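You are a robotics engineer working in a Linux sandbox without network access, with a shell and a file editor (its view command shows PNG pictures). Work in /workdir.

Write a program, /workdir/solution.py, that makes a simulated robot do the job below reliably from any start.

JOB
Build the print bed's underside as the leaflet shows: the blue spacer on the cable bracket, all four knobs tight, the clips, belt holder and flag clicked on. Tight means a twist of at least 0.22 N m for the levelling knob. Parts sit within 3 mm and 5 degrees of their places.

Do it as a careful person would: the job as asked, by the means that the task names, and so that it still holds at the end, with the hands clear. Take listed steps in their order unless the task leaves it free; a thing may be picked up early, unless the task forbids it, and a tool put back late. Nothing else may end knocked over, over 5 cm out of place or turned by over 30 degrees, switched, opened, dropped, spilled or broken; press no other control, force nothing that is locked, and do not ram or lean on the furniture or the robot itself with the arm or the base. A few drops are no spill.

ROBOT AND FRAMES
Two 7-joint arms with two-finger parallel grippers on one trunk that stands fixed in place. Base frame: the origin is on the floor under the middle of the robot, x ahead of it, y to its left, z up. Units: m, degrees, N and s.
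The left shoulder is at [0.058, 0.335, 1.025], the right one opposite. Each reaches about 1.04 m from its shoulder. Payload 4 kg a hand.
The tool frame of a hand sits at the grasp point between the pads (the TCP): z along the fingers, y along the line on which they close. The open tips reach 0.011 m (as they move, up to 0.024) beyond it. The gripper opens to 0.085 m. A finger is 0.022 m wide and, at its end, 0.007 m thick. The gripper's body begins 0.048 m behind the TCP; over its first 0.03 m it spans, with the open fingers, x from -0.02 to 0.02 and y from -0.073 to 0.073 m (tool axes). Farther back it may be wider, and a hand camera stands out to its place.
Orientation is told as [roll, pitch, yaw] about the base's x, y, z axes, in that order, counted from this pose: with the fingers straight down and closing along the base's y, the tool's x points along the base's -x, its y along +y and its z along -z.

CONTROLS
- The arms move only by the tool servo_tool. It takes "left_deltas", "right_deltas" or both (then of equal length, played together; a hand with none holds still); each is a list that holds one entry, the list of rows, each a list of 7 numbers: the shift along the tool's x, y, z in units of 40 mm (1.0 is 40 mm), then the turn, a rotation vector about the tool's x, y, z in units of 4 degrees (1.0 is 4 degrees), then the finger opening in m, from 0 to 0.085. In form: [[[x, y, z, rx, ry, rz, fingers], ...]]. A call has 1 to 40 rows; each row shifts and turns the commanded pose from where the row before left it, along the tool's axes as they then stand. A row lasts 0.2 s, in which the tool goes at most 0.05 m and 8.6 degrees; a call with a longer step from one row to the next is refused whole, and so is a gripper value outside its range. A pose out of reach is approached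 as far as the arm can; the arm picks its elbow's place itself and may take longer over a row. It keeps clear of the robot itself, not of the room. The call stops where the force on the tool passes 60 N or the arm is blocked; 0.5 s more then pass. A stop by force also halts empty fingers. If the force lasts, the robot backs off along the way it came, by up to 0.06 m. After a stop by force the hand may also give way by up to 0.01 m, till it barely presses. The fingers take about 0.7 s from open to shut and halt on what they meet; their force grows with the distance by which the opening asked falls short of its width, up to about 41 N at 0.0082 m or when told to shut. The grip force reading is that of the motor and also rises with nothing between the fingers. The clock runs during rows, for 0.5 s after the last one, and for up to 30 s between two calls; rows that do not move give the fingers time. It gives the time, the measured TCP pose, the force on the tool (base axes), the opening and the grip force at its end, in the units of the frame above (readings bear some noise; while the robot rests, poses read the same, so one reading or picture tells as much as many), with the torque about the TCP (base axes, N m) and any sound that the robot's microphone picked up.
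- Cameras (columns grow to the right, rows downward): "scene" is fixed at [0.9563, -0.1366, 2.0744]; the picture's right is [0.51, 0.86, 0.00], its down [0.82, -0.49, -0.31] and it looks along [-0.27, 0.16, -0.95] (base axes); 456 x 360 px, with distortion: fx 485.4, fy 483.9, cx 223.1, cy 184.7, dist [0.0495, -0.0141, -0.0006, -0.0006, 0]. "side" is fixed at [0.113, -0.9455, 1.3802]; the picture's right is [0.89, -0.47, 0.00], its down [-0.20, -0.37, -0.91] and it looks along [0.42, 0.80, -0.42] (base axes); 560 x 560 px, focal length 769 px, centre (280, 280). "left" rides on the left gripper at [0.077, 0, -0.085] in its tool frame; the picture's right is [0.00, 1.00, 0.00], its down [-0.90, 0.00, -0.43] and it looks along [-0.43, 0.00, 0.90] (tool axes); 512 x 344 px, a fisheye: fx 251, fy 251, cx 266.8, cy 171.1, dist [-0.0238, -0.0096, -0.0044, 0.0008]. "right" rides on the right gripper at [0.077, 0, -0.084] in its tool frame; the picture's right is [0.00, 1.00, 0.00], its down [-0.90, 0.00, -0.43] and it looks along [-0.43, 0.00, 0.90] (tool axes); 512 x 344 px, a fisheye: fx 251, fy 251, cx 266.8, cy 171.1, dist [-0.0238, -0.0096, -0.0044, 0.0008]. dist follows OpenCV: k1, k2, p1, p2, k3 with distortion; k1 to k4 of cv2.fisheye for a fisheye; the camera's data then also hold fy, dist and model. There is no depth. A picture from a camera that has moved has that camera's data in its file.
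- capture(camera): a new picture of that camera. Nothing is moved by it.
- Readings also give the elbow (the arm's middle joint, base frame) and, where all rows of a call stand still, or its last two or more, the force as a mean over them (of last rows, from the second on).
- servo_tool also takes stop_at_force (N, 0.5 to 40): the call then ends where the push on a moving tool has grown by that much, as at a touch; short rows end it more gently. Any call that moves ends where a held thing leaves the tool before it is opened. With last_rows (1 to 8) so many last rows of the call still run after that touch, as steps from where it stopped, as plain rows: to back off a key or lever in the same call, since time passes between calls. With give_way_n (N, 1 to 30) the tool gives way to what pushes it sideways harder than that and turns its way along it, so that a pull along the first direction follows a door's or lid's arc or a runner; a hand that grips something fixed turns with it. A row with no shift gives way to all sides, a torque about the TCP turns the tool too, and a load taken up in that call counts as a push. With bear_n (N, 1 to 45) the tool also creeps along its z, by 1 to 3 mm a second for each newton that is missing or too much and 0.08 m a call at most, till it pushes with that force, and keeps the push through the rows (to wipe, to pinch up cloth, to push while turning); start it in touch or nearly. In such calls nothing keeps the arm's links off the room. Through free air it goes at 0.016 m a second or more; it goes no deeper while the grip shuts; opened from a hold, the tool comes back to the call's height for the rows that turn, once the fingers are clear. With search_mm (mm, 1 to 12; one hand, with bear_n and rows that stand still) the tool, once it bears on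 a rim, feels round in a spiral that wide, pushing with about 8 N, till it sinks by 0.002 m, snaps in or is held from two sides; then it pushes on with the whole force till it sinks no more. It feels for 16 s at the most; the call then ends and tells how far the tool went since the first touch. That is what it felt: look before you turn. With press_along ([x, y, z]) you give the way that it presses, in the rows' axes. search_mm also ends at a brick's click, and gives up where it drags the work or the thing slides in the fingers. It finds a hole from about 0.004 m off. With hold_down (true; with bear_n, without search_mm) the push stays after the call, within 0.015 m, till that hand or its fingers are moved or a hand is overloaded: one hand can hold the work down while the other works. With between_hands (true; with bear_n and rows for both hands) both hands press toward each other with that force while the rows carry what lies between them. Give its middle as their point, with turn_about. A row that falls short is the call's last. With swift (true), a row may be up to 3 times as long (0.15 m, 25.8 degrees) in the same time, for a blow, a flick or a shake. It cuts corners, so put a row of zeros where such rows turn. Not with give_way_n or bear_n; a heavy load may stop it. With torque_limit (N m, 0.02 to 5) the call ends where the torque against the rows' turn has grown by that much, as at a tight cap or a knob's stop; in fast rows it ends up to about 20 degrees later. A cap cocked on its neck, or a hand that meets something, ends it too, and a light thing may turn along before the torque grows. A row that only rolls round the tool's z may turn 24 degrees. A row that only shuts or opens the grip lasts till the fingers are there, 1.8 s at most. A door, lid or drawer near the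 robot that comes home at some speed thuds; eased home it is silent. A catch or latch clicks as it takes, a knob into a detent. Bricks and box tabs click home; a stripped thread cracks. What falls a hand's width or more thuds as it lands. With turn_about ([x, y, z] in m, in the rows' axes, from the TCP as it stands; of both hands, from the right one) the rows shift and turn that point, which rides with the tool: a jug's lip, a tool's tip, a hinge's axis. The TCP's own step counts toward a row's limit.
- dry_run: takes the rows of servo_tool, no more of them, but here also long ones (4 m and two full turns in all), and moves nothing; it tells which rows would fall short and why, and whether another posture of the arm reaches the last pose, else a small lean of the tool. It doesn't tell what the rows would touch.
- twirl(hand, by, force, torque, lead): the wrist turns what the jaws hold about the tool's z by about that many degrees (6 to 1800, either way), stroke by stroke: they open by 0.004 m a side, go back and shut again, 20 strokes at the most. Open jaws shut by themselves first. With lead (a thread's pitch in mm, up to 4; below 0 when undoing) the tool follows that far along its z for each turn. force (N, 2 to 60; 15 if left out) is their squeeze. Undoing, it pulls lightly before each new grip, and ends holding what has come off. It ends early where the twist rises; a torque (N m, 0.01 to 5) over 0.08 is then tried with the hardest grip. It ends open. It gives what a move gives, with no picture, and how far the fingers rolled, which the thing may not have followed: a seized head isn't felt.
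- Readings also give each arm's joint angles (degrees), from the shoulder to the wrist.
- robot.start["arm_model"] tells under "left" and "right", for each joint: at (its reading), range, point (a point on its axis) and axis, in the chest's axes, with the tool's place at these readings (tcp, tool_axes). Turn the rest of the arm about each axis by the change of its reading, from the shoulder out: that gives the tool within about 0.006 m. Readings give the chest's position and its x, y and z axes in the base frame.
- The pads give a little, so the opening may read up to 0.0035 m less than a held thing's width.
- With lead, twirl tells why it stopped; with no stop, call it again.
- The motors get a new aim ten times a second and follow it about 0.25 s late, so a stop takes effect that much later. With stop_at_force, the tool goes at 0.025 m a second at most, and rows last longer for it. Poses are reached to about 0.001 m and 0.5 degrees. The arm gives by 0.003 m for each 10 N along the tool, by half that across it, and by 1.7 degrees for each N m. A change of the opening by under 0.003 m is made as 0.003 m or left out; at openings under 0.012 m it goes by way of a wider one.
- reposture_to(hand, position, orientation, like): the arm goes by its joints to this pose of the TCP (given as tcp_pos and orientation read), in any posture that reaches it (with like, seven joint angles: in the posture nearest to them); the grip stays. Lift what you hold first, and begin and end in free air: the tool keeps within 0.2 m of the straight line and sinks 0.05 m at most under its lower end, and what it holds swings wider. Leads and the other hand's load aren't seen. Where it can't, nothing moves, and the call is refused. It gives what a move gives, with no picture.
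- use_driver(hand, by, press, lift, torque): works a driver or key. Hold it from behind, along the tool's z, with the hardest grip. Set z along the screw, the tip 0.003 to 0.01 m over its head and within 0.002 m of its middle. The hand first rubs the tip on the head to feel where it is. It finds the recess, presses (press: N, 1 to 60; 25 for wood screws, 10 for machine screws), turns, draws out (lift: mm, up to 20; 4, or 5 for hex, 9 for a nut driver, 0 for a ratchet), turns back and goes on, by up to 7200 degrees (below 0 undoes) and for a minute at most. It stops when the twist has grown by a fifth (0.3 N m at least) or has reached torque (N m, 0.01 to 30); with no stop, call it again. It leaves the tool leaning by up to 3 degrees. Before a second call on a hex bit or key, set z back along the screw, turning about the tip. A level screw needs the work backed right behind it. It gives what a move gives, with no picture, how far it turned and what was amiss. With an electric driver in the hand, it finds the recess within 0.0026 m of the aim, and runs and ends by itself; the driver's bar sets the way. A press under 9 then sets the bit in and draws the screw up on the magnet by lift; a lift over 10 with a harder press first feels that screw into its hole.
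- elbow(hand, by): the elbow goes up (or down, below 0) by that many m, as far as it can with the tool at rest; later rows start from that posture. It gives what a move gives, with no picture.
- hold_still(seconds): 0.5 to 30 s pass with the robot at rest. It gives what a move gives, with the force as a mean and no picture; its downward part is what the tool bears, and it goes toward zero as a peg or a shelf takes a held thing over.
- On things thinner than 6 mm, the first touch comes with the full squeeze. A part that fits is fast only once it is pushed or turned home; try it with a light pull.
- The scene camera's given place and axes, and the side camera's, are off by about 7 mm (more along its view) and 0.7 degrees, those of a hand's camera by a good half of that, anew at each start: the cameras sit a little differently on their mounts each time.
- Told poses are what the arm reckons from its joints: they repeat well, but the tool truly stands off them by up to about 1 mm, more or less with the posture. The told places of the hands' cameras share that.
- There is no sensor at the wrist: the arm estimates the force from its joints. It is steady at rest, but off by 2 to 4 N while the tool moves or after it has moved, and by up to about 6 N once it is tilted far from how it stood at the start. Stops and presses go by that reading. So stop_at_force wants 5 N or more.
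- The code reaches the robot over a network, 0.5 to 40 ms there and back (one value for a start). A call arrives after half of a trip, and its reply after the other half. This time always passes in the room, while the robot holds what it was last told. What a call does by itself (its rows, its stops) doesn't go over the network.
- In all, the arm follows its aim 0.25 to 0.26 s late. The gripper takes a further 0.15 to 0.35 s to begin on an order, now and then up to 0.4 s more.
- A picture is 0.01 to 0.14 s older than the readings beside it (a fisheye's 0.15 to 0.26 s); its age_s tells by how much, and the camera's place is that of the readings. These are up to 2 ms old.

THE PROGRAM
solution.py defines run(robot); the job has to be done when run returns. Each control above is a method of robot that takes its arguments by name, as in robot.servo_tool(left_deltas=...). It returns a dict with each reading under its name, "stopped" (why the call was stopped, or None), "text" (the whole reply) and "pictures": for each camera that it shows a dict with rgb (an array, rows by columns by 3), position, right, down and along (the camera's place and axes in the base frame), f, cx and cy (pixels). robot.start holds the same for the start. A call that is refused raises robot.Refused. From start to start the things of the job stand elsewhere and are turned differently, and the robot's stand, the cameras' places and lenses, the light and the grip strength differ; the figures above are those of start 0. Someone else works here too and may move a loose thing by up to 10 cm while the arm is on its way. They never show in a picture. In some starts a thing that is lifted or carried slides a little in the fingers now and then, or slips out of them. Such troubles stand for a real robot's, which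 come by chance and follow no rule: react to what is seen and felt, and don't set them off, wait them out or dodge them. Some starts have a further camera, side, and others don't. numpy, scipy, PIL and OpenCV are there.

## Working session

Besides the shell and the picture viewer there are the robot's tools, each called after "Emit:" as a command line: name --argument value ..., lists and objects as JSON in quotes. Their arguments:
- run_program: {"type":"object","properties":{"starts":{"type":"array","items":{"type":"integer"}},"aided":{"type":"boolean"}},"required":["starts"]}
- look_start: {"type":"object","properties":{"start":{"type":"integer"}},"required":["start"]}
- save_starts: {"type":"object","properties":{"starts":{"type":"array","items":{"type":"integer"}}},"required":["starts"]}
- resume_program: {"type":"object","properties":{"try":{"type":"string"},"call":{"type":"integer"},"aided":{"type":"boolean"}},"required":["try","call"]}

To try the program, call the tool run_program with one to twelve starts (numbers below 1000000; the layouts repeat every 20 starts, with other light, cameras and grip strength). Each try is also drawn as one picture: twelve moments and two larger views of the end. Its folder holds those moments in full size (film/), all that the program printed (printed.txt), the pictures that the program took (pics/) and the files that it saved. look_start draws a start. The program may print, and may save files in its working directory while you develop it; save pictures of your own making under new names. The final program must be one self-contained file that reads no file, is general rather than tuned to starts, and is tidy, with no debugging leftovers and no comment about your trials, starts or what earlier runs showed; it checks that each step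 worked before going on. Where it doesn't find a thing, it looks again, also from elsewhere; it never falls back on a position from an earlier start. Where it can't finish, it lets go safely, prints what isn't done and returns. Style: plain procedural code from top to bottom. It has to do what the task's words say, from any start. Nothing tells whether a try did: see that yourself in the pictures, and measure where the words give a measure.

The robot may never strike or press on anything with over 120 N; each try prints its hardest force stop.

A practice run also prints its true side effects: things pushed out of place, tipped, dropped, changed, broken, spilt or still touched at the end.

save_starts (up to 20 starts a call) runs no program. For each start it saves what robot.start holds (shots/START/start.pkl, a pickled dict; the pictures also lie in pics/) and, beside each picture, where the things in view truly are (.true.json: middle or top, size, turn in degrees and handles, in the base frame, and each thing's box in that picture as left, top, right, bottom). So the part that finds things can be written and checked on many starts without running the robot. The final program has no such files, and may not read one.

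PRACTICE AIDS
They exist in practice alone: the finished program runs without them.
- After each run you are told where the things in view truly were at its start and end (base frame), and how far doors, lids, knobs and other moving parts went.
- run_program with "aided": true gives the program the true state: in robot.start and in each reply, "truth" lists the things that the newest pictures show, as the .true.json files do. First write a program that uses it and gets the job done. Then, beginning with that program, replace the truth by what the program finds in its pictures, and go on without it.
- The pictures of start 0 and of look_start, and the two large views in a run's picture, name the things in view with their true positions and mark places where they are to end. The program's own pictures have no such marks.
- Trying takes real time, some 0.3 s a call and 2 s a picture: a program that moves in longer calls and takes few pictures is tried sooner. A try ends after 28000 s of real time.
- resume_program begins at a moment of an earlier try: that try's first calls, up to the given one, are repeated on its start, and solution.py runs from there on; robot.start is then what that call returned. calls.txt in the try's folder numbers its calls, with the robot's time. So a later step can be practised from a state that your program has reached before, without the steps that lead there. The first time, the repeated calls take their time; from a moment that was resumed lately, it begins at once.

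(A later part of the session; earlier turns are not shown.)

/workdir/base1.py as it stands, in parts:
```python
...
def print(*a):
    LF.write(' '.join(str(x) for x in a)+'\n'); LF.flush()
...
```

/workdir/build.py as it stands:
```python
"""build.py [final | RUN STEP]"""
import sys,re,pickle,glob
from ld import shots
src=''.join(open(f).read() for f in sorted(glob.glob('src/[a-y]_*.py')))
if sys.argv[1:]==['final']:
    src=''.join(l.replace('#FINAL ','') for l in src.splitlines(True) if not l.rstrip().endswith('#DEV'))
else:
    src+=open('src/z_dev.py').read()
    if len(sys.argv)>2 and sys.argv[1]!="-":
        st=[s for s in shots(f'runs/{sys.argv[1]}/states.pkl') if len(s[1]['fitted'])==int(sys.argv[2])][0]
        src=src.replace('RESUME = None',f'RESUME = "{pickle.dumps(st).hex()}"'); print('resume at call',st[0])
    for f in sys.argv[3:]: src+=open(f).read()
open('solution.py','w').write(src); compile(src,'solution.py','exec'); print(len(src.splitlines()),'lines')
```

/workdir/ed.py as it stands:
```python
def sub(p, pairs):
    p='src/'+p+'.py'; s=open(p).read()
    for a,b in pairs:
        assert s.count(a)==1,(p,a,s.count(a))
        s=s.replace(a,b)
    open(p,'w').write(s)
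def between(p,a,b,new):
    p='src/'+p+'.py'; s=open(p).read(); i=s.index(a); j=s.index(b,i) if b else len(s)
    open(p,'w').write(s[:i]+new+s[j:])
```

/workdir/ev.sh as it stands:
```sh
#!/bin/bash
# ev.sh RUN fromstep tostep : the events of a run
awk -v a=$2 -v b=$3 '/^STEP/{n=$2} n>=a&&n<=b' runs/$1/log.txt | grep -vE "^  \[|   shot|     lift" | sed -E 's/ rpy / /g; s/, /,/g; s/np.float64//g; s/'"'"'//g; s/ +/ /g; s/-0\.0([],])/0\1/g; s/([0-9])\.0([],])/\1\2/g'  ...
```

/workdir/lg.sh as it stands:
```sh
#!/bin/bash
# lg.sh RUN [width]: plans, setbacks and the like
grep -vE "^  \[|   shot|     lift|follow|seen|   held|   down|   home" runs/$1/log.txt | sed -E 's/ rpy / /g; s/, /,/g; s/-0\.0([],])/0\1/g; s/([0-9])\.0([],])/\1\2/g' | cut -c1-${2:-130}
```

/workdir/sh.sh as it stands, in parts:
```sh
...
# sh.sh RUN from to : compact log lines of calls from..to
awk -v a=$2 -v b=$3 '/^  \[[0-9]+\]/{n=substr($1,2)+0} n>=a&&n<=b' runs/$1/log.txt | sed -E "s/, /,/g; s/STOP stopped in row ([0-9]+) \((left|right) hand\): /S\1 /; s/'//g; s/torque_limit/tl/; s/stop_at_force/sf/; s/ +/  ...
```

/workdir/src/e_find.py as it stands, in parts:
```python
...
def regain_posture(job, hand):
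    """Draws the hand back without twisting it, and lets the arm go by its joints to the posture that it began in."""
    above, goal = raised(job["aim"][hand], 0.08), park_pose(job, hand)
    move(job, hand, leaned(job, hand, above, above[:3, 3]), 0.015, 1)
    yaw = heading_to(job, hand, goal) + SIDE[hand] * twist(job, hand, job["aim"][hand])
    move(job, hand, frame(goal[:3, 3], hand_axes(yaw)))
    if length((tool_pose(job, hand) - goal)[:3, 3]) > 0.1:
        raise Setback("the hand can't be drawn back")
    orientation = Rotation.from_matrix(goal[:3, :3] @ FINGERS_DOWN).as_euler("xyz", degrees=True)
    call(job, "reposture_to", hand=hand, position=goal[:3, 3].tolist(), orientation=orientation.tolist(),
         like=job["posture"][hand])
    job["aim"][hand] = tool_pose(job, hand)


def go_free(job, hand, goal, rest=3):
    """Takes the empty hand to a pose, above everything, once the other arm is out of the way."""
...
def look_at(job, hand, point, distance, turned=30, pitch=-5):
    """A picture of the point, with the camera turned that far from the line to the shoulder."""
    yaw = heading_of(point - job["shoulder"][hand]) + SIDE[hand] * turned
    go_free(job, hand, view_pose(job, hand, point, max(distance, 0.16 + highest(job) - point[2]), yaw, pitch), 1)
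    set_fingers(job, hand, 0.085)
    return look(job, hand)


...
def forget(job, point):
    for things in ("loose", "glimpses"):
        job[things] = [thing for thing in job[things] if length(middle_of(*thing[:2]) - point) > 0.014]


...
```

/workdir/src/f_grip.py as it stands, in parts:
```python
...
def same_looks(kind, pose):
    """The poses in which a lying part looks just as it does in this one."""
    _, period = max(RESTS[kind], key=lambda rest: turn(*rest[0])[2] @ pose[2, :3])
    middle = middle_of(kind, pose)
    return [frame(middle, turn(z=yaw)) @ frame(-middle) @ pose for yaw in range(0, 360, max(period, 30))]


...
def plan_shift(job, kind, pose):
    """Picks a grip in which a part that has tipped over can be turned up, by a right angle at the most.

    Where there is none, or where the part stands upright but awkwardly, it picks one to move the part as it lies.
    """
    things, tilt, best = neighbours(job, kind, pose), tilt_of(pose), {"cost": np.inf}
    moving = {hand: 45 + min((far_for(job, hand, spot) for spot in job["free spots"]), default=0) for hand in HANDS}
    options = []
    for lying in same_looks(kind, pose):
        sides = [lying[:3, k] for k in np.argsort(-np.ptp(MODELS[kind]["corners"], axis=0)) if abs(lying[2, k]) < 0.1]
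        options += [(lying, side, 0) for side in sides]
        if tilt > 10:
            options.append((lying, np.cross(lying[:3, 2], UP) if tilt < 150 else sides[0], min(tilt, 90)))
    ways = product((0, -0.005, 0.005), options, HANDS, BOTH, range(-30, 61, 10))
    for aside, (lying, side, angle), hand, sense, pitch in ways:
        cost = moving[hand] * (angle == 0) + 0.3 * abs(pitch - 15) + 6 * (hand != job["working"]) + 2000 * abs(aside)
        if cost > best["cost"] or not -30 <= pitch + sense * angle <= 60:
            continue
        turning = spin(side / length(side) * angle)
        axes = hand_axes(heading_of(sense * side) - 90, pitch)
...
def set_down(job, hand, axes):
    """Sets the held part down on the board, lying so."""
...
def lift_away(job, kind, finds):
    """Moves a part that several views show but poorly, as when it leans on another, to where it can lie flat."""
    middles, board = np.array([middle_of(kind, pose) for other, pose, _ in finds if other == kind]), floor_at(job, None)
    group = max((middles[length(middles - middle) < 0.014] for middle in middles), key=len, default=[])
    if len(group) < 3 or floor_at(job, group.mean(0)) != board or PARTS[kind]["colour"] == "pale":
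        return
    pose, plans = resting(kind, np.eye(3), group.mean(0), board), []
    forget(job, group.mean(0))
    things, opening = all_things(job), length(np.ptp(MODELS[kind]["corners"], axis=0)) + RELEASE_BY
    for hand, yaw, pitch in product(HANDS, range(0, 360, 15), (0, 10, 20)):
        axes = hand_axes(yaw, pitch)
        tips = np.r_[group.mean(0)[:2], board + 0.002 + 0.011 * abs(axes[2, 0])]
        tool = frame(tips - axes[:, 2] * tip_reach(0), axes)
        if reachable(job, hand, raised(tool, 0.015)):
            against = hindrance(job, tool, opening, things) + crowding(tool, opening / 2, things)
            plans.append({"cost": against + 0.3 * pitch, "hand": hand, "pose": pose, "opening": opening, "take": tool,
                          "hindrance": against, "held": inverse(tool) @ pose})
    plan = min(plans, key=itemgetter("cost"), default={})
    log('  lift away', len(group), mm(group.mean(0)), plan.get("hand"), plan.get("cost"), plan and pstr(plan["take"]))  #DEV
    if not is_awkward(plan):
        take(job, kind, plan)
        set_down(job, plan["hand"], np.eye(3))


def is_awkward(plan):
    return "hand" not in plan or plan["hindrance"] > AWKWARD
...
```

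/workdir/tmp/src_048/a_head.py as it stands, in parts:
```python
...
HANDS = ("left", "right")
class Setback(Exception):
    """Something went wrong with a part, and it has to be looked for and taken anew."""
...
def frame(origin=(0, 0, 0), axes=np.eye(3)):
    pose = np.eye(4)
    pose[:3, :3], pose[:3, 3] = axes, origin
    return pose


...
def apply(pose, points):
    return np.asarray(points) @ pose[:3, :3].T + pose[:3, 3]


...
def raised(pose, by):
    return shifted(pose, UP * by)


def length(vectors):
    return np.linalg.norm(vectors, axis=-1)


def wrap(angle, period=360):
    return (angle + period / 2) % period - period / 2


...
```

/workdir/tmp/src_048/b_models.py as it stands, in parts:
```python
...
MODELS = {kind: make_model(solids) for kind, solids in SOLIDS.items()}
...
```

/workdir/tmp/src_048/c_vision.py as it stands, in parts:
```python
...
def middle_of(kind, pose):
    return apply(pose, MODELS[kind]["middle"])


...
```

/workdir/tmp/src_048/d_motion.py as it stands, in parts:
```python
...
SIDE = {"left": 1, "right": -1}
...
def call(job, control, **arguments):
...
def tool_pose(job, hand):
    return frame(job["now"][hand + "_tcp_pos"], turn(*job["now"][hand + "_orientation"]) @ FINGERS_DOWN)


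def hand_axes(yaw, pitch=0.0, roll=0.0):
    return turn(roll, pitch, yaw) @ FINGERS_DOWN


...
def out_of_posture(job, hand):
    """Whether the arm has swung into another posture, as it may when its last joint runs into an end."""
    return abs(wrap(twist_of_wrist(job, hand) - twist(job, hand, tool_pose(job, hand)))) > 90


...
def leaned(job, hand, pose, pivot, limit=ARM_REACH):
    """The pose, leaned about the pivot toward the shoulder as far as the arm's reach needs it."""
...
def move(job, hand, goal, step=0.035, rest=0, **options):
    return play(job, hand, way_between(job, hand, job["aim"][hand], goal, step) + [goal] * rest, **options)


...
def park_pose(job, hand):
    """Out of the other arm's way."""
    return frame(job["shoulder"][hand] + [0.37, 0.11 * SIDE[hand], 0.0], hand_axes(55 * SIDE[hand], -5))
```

```bash
cd /workdir && ./lg.sh 051_start171 170 | head -30; n=$(grep -n "SETBACK it slipped" runs/051_start171/log.txt | cut -d: -f1); sed -n "$((n-12)),$((n+12))p" runs/051_start171/log.txt | sed -E "s/, /,/g; s/ +/ /g; s/np.float64//g" | cut -c1-170; grep -n "def yaw_of" -A3 src/a_head.py
```

```text
STEP 15 clip call 0 t 1172.5
  plan shift left cost 59.9 [626.3,-43.2,749] [0,0,39.2] take [626.3,-43.2,778.9] [180,0,-50.8]
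  SETBACK the fingers met something on the way down
   check clip 0.0 False
   check clip 0.0 False
  plan shift right cost 52.5 [613,-49.9,754.9] [-81,90,-27.7] take [625.2,-43.1,777.1] [180,-20,143.3]
  SETBACK the fingers didn't get hold of it
   check clip 0.0 False
   check clip 0.0 False
  plan shift right cost 59.5 [606.6,-57.9,754.9] [-141.8,90,-88.7] take [624.4,-55.4,777.1] [180,-30,143]
  set down [649.4,-199.1,755] [-141.8,90,51.3]
  SETBACK it slipped out of the fingers
  set down [649.4,-199.2,755] [167.2,90,0]
   check clip 0.0 False
   check clip 0.0 False
GAVE UP no clip can be found and taken
 [73] t1304.8 r 20 [644.4,-26.4,883.9] [0.2,-4.9,-142.6] F [-0.7,-0.6,-1.4] Tz 0.04 g 85.3 0.0 q7 1 
 [74] t1305.7 r 2 [644.4,-26.4,884.0] [0.2,-4.9,-142.5] F [-0.7,-0.6,-1.3] Tz 0.06 g 85.3 0.1 q7 1 
 shot 75 right
 seen [('clip',[606.6,-57.9,754.9],53,90,0.77),('clip',[606.6,-57.9,754.9],53,90,0.56)]
 plan shift right cost 59.5 [606.6,-57.9,754.9] rpy [-141.8,90.0,-88.7] take [624.4,-55.4,777.1] rpy [180.0,-30.0,143.0]
 [76] t1310.7 r 20 [624.4,-55.1,804.5] [-0.2,30.0,-37.2] F [-0.2,1.3,-0.7] Tz 0.16 g 34.6 0.1 q7 116 
 [77] t1312.6 r 7 {'stop_at_force': 10} [624.1,-55.2,777.1] [-0.2,30.0,-37.2] F [-0.2,2.2,0.2] Tz 0.19 g 34.6 0.0 q7 116 
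 [78] t1314.1 r 2 [624.2,-55.2,777.2] [-0.2,30.0,-37.2] F [-0.1,2.1,0.5] Tz 0.2 g 25.2 42.8 q7 116 
 set down [649.4,-199.1,755.0] rpy [-141.8,90.0,51.3]
 [79] t1322.7 r 40 [634.3,-189.9,803.2] [0.2,29.9,103.4] F [0.7,1.6,-0.8] Tz 0.02 g 25.2 43.3 q7 -116 
 [80] t1323.4 r 1 [634.6,-189.5,791.9] [0.2,29.9,103.4] F [0.5,1.4,0.9] Tz -0.06 g 25.2 42.8 q7 -116 
 [81] t1324.8 r 4 {'stop_at_force': 8} [633.8,-189.0,776.8] [-0.1,29.8,102.9] F [0.1,2.1,2.3] Tz -0.07 g 4.3 37.5 q7 -118 
 SETBACK it slipped out of the fingers
 [82] t1325.7 r 2 [634.1,-189.5,776.8] [-0.1,29.8,102.8] F [0.5,1.8,0.7] Tz -0.11 g 4.7 38.0 q7 -118 
 set down [649.4,-199.2,755.0] rpy [167.2,90.0,0.0]
 [83] t1326.7 r 2 [634.1,-190.1,791.0] [0.0,29.8,102.8] F [0.4,-0.7,1.5] Tz -0.1 g 4.7 37.2 q7 -117 
 [84] t1328.0 r 4 {'stop_at_force': 8} [634.0,-189.7,776.8] [0.0,30.3,102.9] F [-0.5,1.9,1.2] Tz 0.13 g 4.7 36.8 q7 -118 
 [85] t1329.5 r 2 [633.9,-189.6,776.9] [0.0,30.3,102.9] F [0.8,1.0,-0.3] Tz 0.0 g 11.9 0.1 q7 -118 
 [86] t1336.6 r 33 [430.0,-445.2,1025.5] [0.3,-5.1,-55.0] F [-0.8,0.5,-0.4] Tz 0.03 g 11.9 0.0 q7 125 
 [87] t1339.9 l 14 [676.6,35.9,872.4] [-0.1,-4.6,4.5] F [-0.8,0.0,1.7] Tz 0.02 g 85.0 0.0 q7 159 
 [88] t1340.8 l 2 [676.5,35.8,872.9] [-0.2,-4.7,4.5] F [-0.5,0.0,1.7] Tz 0.04 g 85.0 0.0 q7 159 
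 shot 89 left
 follow carriage 0.58 [689.5,74.1,770.8] rpy [-0.0,0.0,-1.0]
 follow carriage 0.57 [689.5,74.0,770.9] rpy [0.0,0.0,-1.0]
 lift 0.0 0.2 False [0.2,-0.9,0.3] rpy [0.4,0.0,-0.0]
75:def yaw_of(axes):
76-    return np.degrees(np.arctan2(axes[1, 0] - axes[0, 1], axes[0, 0] + axes[1, 1]))
77-
78-
```

```bash
cd /workdir && python - <<'EOF'
from ed import *
sub('f_grip',[
('''    options = []
    for lying in same_looks(kind, pose):
        sides = [lying[:3, k] for k in np.argsort(-np.ptp(MODELS[kind]["corners"], axis=0)) if abs(lying[2, k]) < 0.1]
''','''    across = (1, 0) if kind == "clip" else np.argsort(-np.ptp(MODELS[kind]["corners"], axis=0))     # a clip is open below
    options = []
    for lying in same_looks(kind, pose):
        sides = [lying[:3, k] for k in across if abs(lying[2, k]) < 0.1]
'''.replace('     # a clip is open below','    # a clip is a U')),
('''    options = []
    for hand, yaw, pitch in product(HANDS, range(0, 360, 15), (0, 10, 20, 30)):
        axes = hand_axes(yaw, pitch)
        tips = np.r_[middle[:2], heights.max()] + 0.011 * axes[:, 0] * (pitch > 0)
''','''    top, options = apply(pose, MODELS[kind]["solids"][0]["corners"].mean(0)) if kind == "clip" else middle, []
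    for hand, yaw, pitch in product(HANDS, range(0, 360, 15), (0, 10, 20, 30)):
        axes = hand_axes(yaw, pitch)
        tips = np.r_[top[:2], heights.max()] + 0.011 * axes[:, 0] * (pitch > 0)
''')])
EOF
python build.py - - o8.py
```

```text
2055 lines
```

Emit:
resume_program --try "048_start171" --call 569

```text
start 171: the program ran to its end; ended at 1490 s after 179 calls; force stops 0; side effects: none; picture: runs/052_start171/film.png
truly, at the start (base frame, m): cable bracket middle [0.827, 0.209, 0.758], turned -180.0 degrees; short bed spacer middle [0.777, 0.225, 0.756], turned -90.0 degrees; long bed spacer middle [0.73, 0.225, 0.758], turned -90.0 degrees; long bed spacer middle [0.683, 0.225, 0.758], turned -90.0 degrees; long bed spacer middle [0.636, 0.225, 0.758], turned -90.0 degrees; bed carriage middle [0.715, 0.363, 0.767], turned -90.0 degrees; linear bearing middle [0.769, -0.213, 0.76], turned -90.0 degrees; linear bearing middle [0.769, -0.273, 0.76], turned -90.0 degrees; linear bearing middle [0.701, -0.273, 0.76], turned -90.0 degrees; levelling knob middle [0.771, -0.073, 0.757], turned -90.0 degrees; levelling knob middle [0.771, -0.143, 0.757], turned -90.0 degrees; levelling knob middle [0.701, -0.073, 0.757], turned -90.0 degrees; levelling knob middle [0.701, -0.143, 0.757], turned -90.0 degrees; bearing clip middle [0.637, -0.202, 0.762], turned -90.0 degrees; bearing clip middle [0.637, -0.272, 0.762], turned -90.0 degrees; bearing clip middle [0.701, -0.212, 0.762], turned -90.0 degrees
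truly, at the end (base frame, m): cable bracket middle [0.782, 0.148, 0.758], turned -91.0 degrees; long bed spacer middle [0.764, -0.001, 0.762], turned -107.0 degrees; long bed spacer middle [0.614, 0.0, 0.762], turned -116.0 degrees; bed carriage middle [0.69, 0.074, 0.777], turned -91.0 degrees; linear bearing middle [0.664, 0.112, 0.786], turned -91.0 degrees; linear bearing middle [0.689, 0.037, 0.786], turned -91.0 degrees; linear bearing middle [0.717, 0.111, 0.786], turned 90.0 degrees; levelling knob middle [0.764, -0.001, 0.783], turned -75.0 degrees; levelling knob middle [0.614, 0.0, 0.783], turned -9.0 degrees; levelling knob middle [0.766, 0.149, 0.783], turned -87.0 degrees; levelling knob middle [0.616, 0.15, 0.783], turned -97.0 degrees; bearing clip middle [0.716, 0.111, 0.788], turned -91.0 degrees; bearing clip middle [0.664, 0.111, 0.788], turned -91.0 degrees; bearing clip middle [0.689, 0.037, 0.788], turned -91.0 degrees; belt holder middle [0.69, 0.074, 0.785], turned -91.0 degrees; end stop flag middle [0.651, 0.051, 0.788], turned -90.0 degrees
clip: the fingers didn't get hold of it; trying again
All parts are fitted.
```

```bash
cd /workdir && ./lg.sh 052_start171 150 | head -40
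```

```text
STEP 15 clip call 0 t 1172.5
  lift away 8 [627.8,-46.3,762.3] left 0.0 [627.8,-46.3,774.9] [180,0,-75]
  set down [636,225,749] [0,0,160]
  plan left pitch 0 cost 1.1 0 take [638.6,225.6,783.6] [180,0,-2]
  SETBACK the fingers didn't get hold of it
   check clip 0.0 False
   check clip 0.0 False
  plan shift left cost 13.5 [651.2,224.9,754.9] [-27.3,90,151.3] take [623.7,225.6,772.1] [180,-60,-1.4]
  set down [636,225,749] [0,0,-141.4]
  plan left pitch 0 cost 2.3 0 take [634.9,224.8,783.6] [-180,0,-140.4]
   check clip 0.69 [-0.2,0,-0.5] [0,-0.1,-0.5]
STEP 16 belt holder call 141 t 1426.7
  plan left pitch 0 cost 3.1 0 take [636.6,-73.8,777.4] [180,0,1.3]
   pressed 14 off [0.1,0.2,5.5]
   check belt holder 0.88 [-0.1,0.1,-0.2] [0.1,0,0.1]
STEP 17 flag call 160 t 1456.5
  plan right pitch 0 cost 1.2 0 take [637.4,-137.4,777] [180,0,-1.2]
   check flag 0.83 [-0.1,0.4,0.2] [-0.1,0.1,0.7]
```

```bash
cd /workdir && grep -c reposture runs/052_start171/calls.txt; python - <<'EOF'
from ed import *
sub('f_grip',[('''        set_down(job, plan["hand"], np.eye(3))
''','''        set_down(job, plan["hand"], np.eye(3))
        job["last seen"] = middle_of(kind, job["laid"])
        forget(job, job["last seen"])
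''')])
EOF
python build.py
```

```text
0
2048 lines
```

Emit:
run_program --starts '[172]'

```text
start 172: the program ran to its end; ended at 1326 s after 606 calls; force stops 0; side effects: none; picture: runs/053_start172/film.png
truly, at the start (base frame, m): cable bracket middle [0.827, 0.209, 0.758], turned -180.0 degrees; short bed spacer middle [0.777, 0.225, 0.756], turned -90.0 degrees; long bed spacer middle [0.73, 0.225, 0.758], turned -90.0 degrees; long bed spacer middle [0.683, 0.225, 0.758], turned -90.0 degrees; long bed spacer middle [0.636, 0.225, 0.758], turned -90.0 degrees; bed carriage middle [0.715, 0.363, 0.767], turned -90.0 degrees; linear bearing middle [0.769, -0.213, 0.76], turned -90.0 degrees; linear bearing middle [0.769, -0.273, 0.76], turned -90.0 degrees; linear bearing middle [0.701, -0.273, 0.76], turned -90.0 degrees; levelling knob middle [0.771, -0.073, 0.757], turned -90.0 degrees; levelling knob middle [0.771, -0.143, 0.757], turned -90.0 degrees; levelling knob middle [0.701, -0.073, 0.757], turned -90.0 degrees; levelling knob middle [0.701, -0.143, 0.757], turned -90.0 degrees; bearing clip middle [0.637, -0.202, 0.762], turned -90.0 degrees; bearing clip middle [0.637, -0.272, 0.762], turned -90.0 degrees; bearing clip middle [0.701, -0.212, 0.762], turned -90.0 degrees
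truly, at the end (base frame, m): cable bracket middle [0.785, 0.145, 0.758], turned -94.0 degrees; short bed spacer middle [0.769, 0.146, 0.764], turned -2.0 degrees; long bed spacer middle [0.766, -0.004, 0.762], turned -105.0 degrees; long bed spacer middle [0.616, -0.001, 0.762], turned -119.0 degrees; long bed spacer middle [0.618, 0.148, 0.762], turned -82.0 degrees; bed carriage middle [0.692, 0.073, 0.777], turned -91.0 degrees; linear bearing middle [0.692, 0.037, 0.786], turned -91.0 degrees; linear bearing middle [0.667, 0.11, 0.786], turned -91.0 degrees; linear bearing middle [0.718, 0.109, 0.786], turned -90.0 degrees; levelling knob middle [0.616, -0.002, 0.783], turned 14.0 degrees; levelling knob middle [0.618, 0.148, 0.783], turned -131.0 degrees; levelling knob middle [0.768, 0.146, 0.783], turned -91.0 degrees; levelling knob middle [0.766, -0.004, 0.783], turned -83.0 degrees; bearing clip middle [0.666, 0.11, 0.788], turned -91.0 degrees; bearing clip middle [0.691, 0.036, 0.788], turned -91.0 degrees; bearing clip middle [0.718, 0.109, 0.788], turned -91.0 degrees
knob: the fingers met something on the way down; trying again
All parts are fitted.
```

```bash
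cd /workdir && grep -E "mounts|felt bed|SETBACK|tight after|searched" runs/053_start172/log.txt | cut -c1-170
```

```text
mounts [1.8, 1.1, -7.2] rpy [-0.6, 0.4, -0.3] [-0.1, 2.5, 5.2] rpy [-0.2, 0.4, -0.7] bed [688.0, 74.9, 753.0] rpy [0.0, 0.0, -0.1]
   felt bed -4.9
mounts [1.2, -0.0, -2.5] rpy [-0.5, 0.4, -0.3] [0.2, 1.3, 10.0] rpy [-0.2, 0.4, -0.7] bed [689.3, 75.0, 748.1] rpy [0.0, 0.0, -0.1]
   searched off [0.7, -1.4, -0.8]
   searched off [0.5, -2.0, -0.9]
  SETBACK the fingers met something on the way down
   searched off [0.0, -4.7, 0.2]
   tight after 2261
   tight after 2221
   tight after 2213
   tight after 2191
```

```bash
cd /workdir && ./ev.sh 053_start172 0 7 140 | grep -vE "seen|follow|plan" | head -70; cat > o9.py <<'EOF'
def dev_steps(job):
    job['bed'] = frame((0.690, 0.074, 0.749))
    for hand in HANDS:
        job['working'] = job['working'] or 'right'
        go_free(job, hand, frame((0.62, 0.24 * SIDE[hand], 1.0), hand_axes(120 * SIDE[hand])))
        q = list(job['now'][hand + '_joint angles']); q[4] = wrap(q[4] + 180); q[5] = -q[5]; q[6] = wrap(q[6] + 180)
        call(job, 'reposture_to', hand=hand, position=job['now'][hand + '_tcp_pos'], orientation=job['now'][hand + '_orientation'], like=[float(v) for v in q])
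        job['aim'][hand] = tool_pose(job, hand)
        move(job, hand, frame((0.65, 0.25 * SIDE[hand], 0.83), hand_axes(200 * SIDE[hand], -30)))
        print(hand, 'flipped', out_of_posture(job, hand), job['now'][hand + '_joint angles'])
        look_at(job, hand, np.array([0.64, 0.24 * SIDE[hand], 0.76]), 0.2)
        print(hand, 'after', out_of_posture(job, hand), job['now'][hand + '_joint angles'])
    return []
EOF
python build.py - - o9.py
```

```text
calib right 0.77
calib right 0.82
calib right 0.8
calib left 0.75
calib left 0.72
calib left 0.79
mounts [1.8,1.1,-7.2] [-0.6,0.4,-0.3] [-0.1,2.5,5.2] [-0.2,0.4,-0.7] bed [688,74.9,753] [0,0,-0.1]
 felt bed -4.9
mounts [1.2,0,-2.5] [-0.5,0.4,-0.3] [0.2,1.3,10] [-0.2,0.4,-0.7] bed [689.3,75,748.1] [0,0,-0.1]
STEP 0 cable bracket call 28 t 43.5
 recall cable bracket [827,224.3,748.1] [0,0,-90.2]
 held 0.38 [0.3,-0.1,0] [0,-0.2,0.1]
 down 7 off [0.8,-0.6,25.4] entry 28.0
 down 11 off [-0.5,0.1,2.3] entry 28.0
 home off [-0.4,0,2.8] 
 check cable bracket 0.62 [-0.6,-0.4,0.6] [0.2,0,0.3]
 check cable bracket 0.65 [0.8,0.1,0.6] [0.4,0.4,-0.1]
STEP 1 blue spacer call 48 t 78.9
 held 0.39 [-0.3,0.1,0] [0,0,0]
 down 7 off [0.2,0.4,22.1] entry 24.0
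 down 11 off [0.5,0.1,22.2] entry 24.0
 searched off [0.7,-1.4,-0.8]
 home off [1.1,-1.4,-0.1] 
 check blue spacer 0.64 [-0.2,-0.6,0.1] [0,0.1,0.2]
STEP 2 red spacer call 63 t 118.5
 held 0.57 [0.2,-0.2,0] [0,0.1,0]
 down 7 off [-0.3,-0.3,-0.1] entry 28.0
 home off [-0.3,-0.4,-0.1] 
 check red spacer 0.66 [-0.1,-0.8,0.3] [0.2,-0.2,0.8]
STEP 3 red spacer call 76 t 137.6
 held 0.55 [-0.3,0.1,0] [0,0,0]
 down 7 off [0.1,0.3,26.2] entry 28.0
 down 11 off [0,0.1,25.9] entry 28.0
 searched off [0.5,-2,-0.9]
 home off [0.8,-2,-0.1] 
 check red spacer 0.8 [0.2,-0.5,-0.2] [0.2,0.1,0.4]
STEP 4 red spacer call 91 t 174.4
 held 0.42 [0,-0.2,0] [0,0,0]
 down 7 off [-0.1,-0.1,-0.6] entry 28.0
 home off [0,-0.1,0] 
 check red spacer 0.65 [0.2,-0.3,-0.2] [0.2,0.1,-0.4]
STEP 5 carriage call 104 t 192.4
 held 0.65 [-0.1,0.4,0] [0.1,0,0]
 down 7 off [0,0.2,-0.3] entry 10.0
 home off [0,0.2,0.4] 
 check carriage 0.64 [0.3,-0.7,0.3] [0.1,-0.7,0]
 check cable bracket 0.79 [-0.2,0,-0.3] [0.2,0.1,-1.6]
STEP 6 knob call 120 t 223.0
 SETBACK the fingers met something on the way down
 check knob 0.0 False
 check knob 0.0 False
 held 0.51 [0,0.3,0] [0,0,0]
 down 7 off [1,-0.2,1.7] entry 1.8
 down 11 off [1,-0.7,1.7] entry 1.8
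 searched off [0,-4.7,0.2]
 felt [0.24,0.52,0.62,0.7] tare -0.0
 tight after 2261
 check knob 0.65 [0.4,-0.1,-0.1] [0.1,0.1,0.2]
STEP 7 knob call 227 t 504.8
 held 0.35 [0.4,0.4,0] [0,0,0]
 down 7 off [0.5,-0.4,-1.7] entry 1.8
 felt [0.34,0.12,0.35,0.35,0.47,0.34,0.44,0.62] tare -0.01
 tight after 2221
 check knob 0.64 [0.2,-0.2,0.1] [0,0.1,-0.1]
2061 lines
```

Emit:
run_program --starts '[171]' --aided true

```text
start 171: the program ran to its end; ended at 28 s after 8 calls; force stops 0; side effects: none; picture: runs/054_start171/film.png
truly, at the start (base frame, m): cable bracket middle [0.827, 0.209, 0.758], turned -180.0 degrees; short bed spacer middle [0.777, 0.225, 0.756], turned -90.0 degrees; long bed spacer middle [0.73, 0.225, 0.758], turned -90.0 degrees; long bed spacer middle [0.683, 0.225, 0.758], turned -90.0 degrees; long bed spacer middle [0.636, 0.225, 0.758], turned -90.0 degrees; bed carriage middle [0.715, 0.363, 0.767], turned -90.0 degrees; linear bearing middle [0.769, -0.213, 0.76], turned -90.0 degrees; linear bearing middle [0.769, -0.273, 0.76], turned -90.0 degrees; linear bearing middle [0.701, -0.273, 0.76], turned -90.0 degrees; levelling knob middle [0.771, -0.073, 0.757], turned -90.0 degrees; levelling knob middle [0.771, -0.143, 0.757], turned -90.0 degrees; levelling knob middle [0.701, -0.073, 0.757], turned -90.0 degrees; levelling knob middle [0.701, -0.143, 0.757], turned -90.0 degrees; bearing clip middle [0.637, -0.202, 0.762], turned -90.0 degrees; bearing clip middle [0.637, -0.272, 0.762], turned -90.0 degrees; bearing clip middle [0.701, -0.212, 0.762], turned -90.0 degrees
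truly, at the end (base frame, m): cable bracket middle [0.827, 0.209, 0.758], turned -180.0 degrees; short bed spacer middle [0.777, 0.225, 0.756], turned -90.0 degrees; long bed spacer middle [0.73, 0.225, 0.758], turned -90.0 degrees; long bed spacer middle [0.683, 0.225, 0.758], turned -90.0 degrees; long bed spacer middle [0.636, 0.225, 0.758], turned -90.0 degrees; bed carriage middle [0.715, 0.363, 0.767], turned -90.0 degrees; linear bearing middle [0.769, -0.213, 0.76], turned -90.0 degrees; linear bearing middle [0.769, -0.273, 0.76], turned -90.0 degrees; linear bearing middle [0.701, -0.273, 0.76], turned -90.0 degrees; levelling knob middle [0.771, -0.073, 0.757], turned -90.0 degrees; levelling knob middle [0.771, -0.143, 0.757], turned -90.0 degrees; levelling knob middle [0.701, -0.073, 0.757], turned -90.0 degrees; levelling knob middle [0.701, -0.143, 0.757], turned -90.0 degrees; bearing clip middle [0.637, -0.202, 0.762], turned -90.0 degrees; bearing clip middle [0.637, -0.272, 0.762], turned -90.0 degrees; bearing clip middle [0.701, -0.212, 0.762], turned -90.0 degrees
left flipped True [-0.2, 58.6, -15.4, 41.5, -175.1, -96.0, -175.6]
Stopped: the hand can't be drawn back
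While clearing the hands: the hand can't be drawn back
Not fitted: cable bracket, blue spacer, red spacer, red spacer, red spacer, carriage, knob, knob, knob, knob, bearing, bearing, bearing, clip, clip, clip, belt holder, flag
```

```bash
cd /workdir && cut -c1-330 runs/054_start171/log.txt; ./sh.sh 053_start172 121 140 200 | grep -v "lift\|follow" | head -30; grep -n "STEPS = " -A14 src/b_models.py
```

```text
  [1] t2.9 r  8  [430.3, -444.1, 1025.0] [0.0, -5.3, -55.0] F [1.6, 1.5, 0.0] Tz -0.23 g 85.3 0.2 q7 132  
  [2] t7.2 l  19  [619.4, 239.8, 999.6] [-0.1, 0.0, 120.1] F [-1.5, -0.2, 0.5] Tz 0.05 g 85.3 0.0 q7 46  
  [3] t18.7 l reposture_to  {'position': [0.6194, 0.2398, 0.9996], 'orientation': [-0.1, 0.0, 120.1], 'like': [2.7, 38.3, -13.3, 61.3, -171.7, -81.2, -134.5]} [619.4, 240.6, 999.2] [0.1, 0.1, 120.0] F [-1.3, 0.3, 1.8] Tz 0.04 g 85.3 0.0 q7 -134  
  [4] t20.6 l  11  [637.5, 246.4, 902.4] [9.7, -14.1, 164.6] F [-1.7, 0.7, -0.6] Tz -0.06 g 85.3 0.1 q7 -176  {'left hand out of reach, approached as far as the arm can': 'row 7 (row 7: joint 5, 7 at its end (1 is at the shoulder); short by 0.011 m and 6.0 degrees)'}
  [5] t23.2 l  7  [637.9, 247.3, 982.0] [9.7, -14.0, 164.1] F [-1.2, 0.4, -0.4] Tz 0.01 g 85.3 0.1 q7 -176  
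  [6] t24.8 l  9  [631.0, 255.2, 982.8] [9.5, -13.6, 164.1] F [-1.3, 0.6, 0.9] Tz 0.14 g 85.3 0.1 q7 -175  {'left hand out of reach, approached as far as the arm can': 'row 1 (row 1: joint 5, 7 at its end (1 is at the shoulder); short by 0.021 m and 2.0 degrees)'}
GAVE UP the hand can't be drawn back
  [7] t26.8 l  7  [630.2, 255.3, 1063.7] [8.6, -10.4, 164.7] F [-1.8, 0.9, 1.2] Tz 0.02 g 85.3 0.1 q7 -176  
  [8] t28.0 l  9  [586.2, 300.3, 1055.9] [6.3, -8.8, 168.2] F [-0.9, -2.6, 1.0] Tz 0.01 g 85.3 0.1 q7 -175  {'left hand out of reach, approached as far as the arm can': 'row 3 (row 3: joint 5, 7 at its end (1 is at the shoulder); short by 0.03 m and 3.0 degrees)'}
 [121] t225.1 l 6 [701.2,295.3,897.5] [-0.1,-0.1,27.9] F [1.9,-0.8,-1.1] Tz -0.04 g 85.1 0.0 q7 138 
 [122] t226.0 l 2 [701.0,295.5,897.1] [0.0,0.0,27.9] F [1.7,-1.8,-1.0] Tz -0.03 g 85.1 0.1 q7 138 
 shot 123 left
 seen [(bearing,[724.5,120.3,753.1],-3,0,0.44)]
 [124] t229.2 l 9 [429.2,446.0,1024.2] [-0.2,-5.1,55.0] F [0.3,-0.6,0.8] Tz 0.11 g 85.1 0.0 q7 133 
 [125] t232.2 r 12 [700.1,-139.6,898.4] [-0.1,-0.1,-14.7] F [1.6,-1.9,0.4] Tz -0.19 g 85.1 0.2 q7 139 
 [126] t233.2 r 2 [700.4,-139.7,898.1] [-0.1,-0.2,-14.4] F [2.3,-1.6,0.7] Tz -0.02 g 85.1 0.1 q7 139 
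 shot 127 right
 seen [(knob,[703.6,-74.3,748.1],2,0,0.72),(knob,[703.2,-144.2,748.1],-1,0,0.72),(knob,[773.3,-74.6,748.1],-1,0,0.69),(knob,[773.0,-144.5,748.1],0,0,0.68),(flag,[639.4,-138.1,748.1],0,0,0.9),(flag,[70
 [128] t238.3 r 11 [429.3,-444.7,1025.1] [-0.1,-4.9,-54.7] F [0.8,-1.0,1.5] Tz -0.19 g 85.1 0.1 q7 133 
 [129] t243.2 l 21 [702.1,-71.7,830.9] [-0.2,8.9,122.1] F [0.3,0.1,-0.6] Tz 0.09 g 53.3 0.1 q7 26 
 shot 130 left
 seen [(knob,[701.8,-76.7,748.1],4,0,0.75),(knob,[701.8,-76.7,748.1],4,0,0.56)]
 plan left pitch 8 cost 9.7 0 take [700.0,-74.0,775.4] rpy [180.0,-8.0,-56.3]
 [131] t244.9 l 3 [699.2,-74.1,802.9] [0.0,8.1,123.5] F [0.9,-0.1,0.8] Tz 0.08 g 53.3 0.1 q7 24 
 [132] t247.2 l 7 {sf: 10} [703.2,-74.0,785.7] [-0.9,8.4,124.2] F [-1.1,-0.8,2.5] Tz 0.2 g 53.6 0.2 q7 23 S7 the force on the tool changed by as much as was asked; the c 
 [133] t248.9 l 4 {sf: 10} [704.3,-72.4,784.9] [-1.0,8.4,123.7] F [-0.2,-0.2,1.6] Tz 0.1 g 53.6 0.5 q7 24 S4 the force on the tool changed by as much as was asked; the c 
 SETBACK the fingers met something on the way down
 [134] t253.4 l 20 [756.1,146.5,866.1] [0.0,-4.8,15.2] F [0.2,-0.4,0.1] Tz -0.01 g 53.3 0.1 q7 143 
 [135] t254.9 l 2 [756.1,146.1,866.5] [0.0,-4.8,15.2] F [0.6,0.4,0.7] Tz -0.01 g 85.1 0.1 q7 143 
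 shot 136 left
 check knob 0.0 False
 [137] t258.3 l 13 [759.9,137.5,867.4] [-6.5,-1.4,105.7] F [0.6,-0.1,-0.1] Tz 0.15 g 85.1 0.0 q7 54 
 [138] t259.3 l 2 [759.9,137.6,867.6] [-6.5,-1.4,105.6] F [0.7,-0.2,0.0] Tz 0.16 g 85.1 0.0 q7 55 
 shot 139 left
 check knob 0.0 False
 [140] t262.6 l 12 [428.6,446.1,1024.1] [-0.2,-5.0,55.0] F [1.2,0.5,-1.7] Tz 0.06 g 85.1 0.0 q7 134 
155:STEPS = [
156-    ("cable bracket", "bed", at_mm(*SCREWS[0], 0)),
157-    ("blue spacer", "bed", at_mm(*SCREWS[0], 8)),
158-    *[("red spacer", "bed", at_mm(*screw, BED_TOP)) for screw in SCREWS[1:]],
159-    ("carriage", "bed", BASES["carriage"]),
160-    *[("knob", "bed", at_mm(*screw, KNOB_DOWN)) for screw in SCREWS],
161-    *[("bearing", "carriage", at_mm(*seat, 5.5)) for seat in SEATS],
162-    *[("clip", "carriage", at_mm(*seat, 4)) for seat in SEATS],
163-    ("belt holder", "carriage", at_mm(0, 0, 4)),
164-    ("flag", "carriage", at_mm(*FLAG_TAB, 4)),
165-]
```

```bash
cd /workdir && python - <<'EOF'
from ed import *
sub('e_find',[
('''    """Draws the hand back without twisting it, and lets the arm go by its joints to the posture that it began in."""
    above, goal = raised(job["aim"][hand], 0.08), park_pose(job, hand)
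    move(job, hand, leaned(job, hand, above, above[:3, 3]), 0.015, 1)
''','''    """Draws the hand clear without twisting it, and lets the arm go by its joints to the posture that it began in."""
    goal = park_pose(job, hand)
    above = raised(job["aim"][hand], goal[2, 3] - job["aim"][hand][2, 3])
    move(job, hand, leaned(job, hand, above, above[:3, 3]), 0.015, 1)
'''),
('''    if length((tool_pose(job, hand) - goal)[:3, 3]) > 0.1:
        raise Setback("the hand can't be drawn back")
''','''    if tool_pose(job, hand)[2, 3] < goal[2, 3] - 0.08:
        raise Setback("the hand can't be drawn clear")
''')])
EOF
python build.py - - o9.py
```

```text
2062 lines
```

Emit:
run_program --starts '[171]' --aided true

```text
start 171: the program ran to its end; ended at 93 s after 21 calls; force stops 0; side effects: none; picture: runs/055_start171/film.png
truly, at the start (base frame, m): cable bracket middle [0.827, 0.209, 0.758], turned -180.0 degrees; short bed spacer middle [0.777, 0.225, 0.756], turned -90.0 degrees; long bed spacer middle [0.73, 0.225, 0.758], turned -90.0 degrees; long bed spacer middle [0.683, 0.225, 0.758], turned -90.0 degrees; long bed spacer middle [0.636, 0.225, 0.758], turned -90.0 degrees; bed carriage middle [0.715, 0.363, 0.767], turned -90.0 degrees; linear bearing middle [0.769, -0.213, 0.76], turned -90.0 degrees; linear bearing middle [0.769, -0.273, 0.76], turned -90.0 degrees; linear bearing middle [0.701, -0.273, 0.76], turned -90.0 degrees; levelling knob middle [0.771, -0.073, 0.757], turned -90.0 degrees; levelling knob middle [0.771, -0.143, 0.757], turned -90.0 degrees; levelling knob middle [0.701, -0.073, 0.757], turned -90.0 degrees; levelling knob middle [0.701, -0.143, 0.757], turned -90.0 degrees; bearing clip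 middle [0.637, -0.202, 0.762], turned -90.0 degrees; bearing clip middle [0.637, -0.272, 0.762], turned -90.0 degrees; bearing clip middle [0.701, -0.212, 0.762], turned -90.0 degrees
truly, at the end (base frame, m): cable bracket middle [0.827, 0.209, 0.758], turned -180.0 degrees; short bed spacer middle [0.777, 0.225, 0.756], turned -90.0 degrees; long bed spacer middle [0.73, 0.225, 0.758], turned -90.0 degrees; long bed spacer middle [0.683, 0.225, 0.758], turned -90.0 degrees; long bed spacer middle [0.636, 0.225, 0.758], turned -90.0 degrees; bed carriage middle [0.715, 0.363, 0.767], turned -90.0 degrees; linear bearing middle [0.769, -0.213, 0.76], turned -90.0 degrees; linear bearing middle [0.769, -0.273, 0.76], turned -90.0 degrees; linear bearing middle [0.701, -0.273, 0.76], turned -90.0 degrees; levelling knob middle [0.771, -0.073, 0.757], turned -90.0 degrees; levelling knob middle [0.771, -0.143, 0.757], turned -90.0 degrees; levelling knob middle [0.701, -0.073, 0.757], turned -90.0 degrees; levelling knob middle [0.701, -0.143, 0.757], turned -90.0 degrees; bearing clip middle [0.637, -0.202, 0.762], turned -90.0 degrees; bearing clip middle [0.637, -0.272, 0.762], turned -90.0 degrees; bearing clip middle [0.701, -0.212, 0.762], turned -90.0 degrees
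left flipped True [-0.2, 58.6, -15.4, 41.5, -175.1, -96.0, -175.6]
left after False [-4.3, 46.4, -28.4, 79.5, 28.1, 57.1, 128.7]
right flipped True [-0.7, 58.8, -16.9, 41.5, -174.2, -96.1, -176.0]
right after False [-1.9, 45.3, -23.5, 79.5, 23.3, 55.8, 132.1]
Not fitted: cable bracket, blue spacer, red spacer, red spacer, red spacer, carriage, knob, knob, knob, knob, bearing, bearing, bearing, clip, clip, clip, belt holder, flag
```

```bash
cd /workdir && python build.py final && python lint.py | grep -v "unused local"; cp solution.py tmp/final_056.py; rm -rf tmp/src_056; cp -r src tmp/src_056
```

```text
1950 lines
unused globals ['SCREW_TOP', 'make_model', 'run']
long lines []
```

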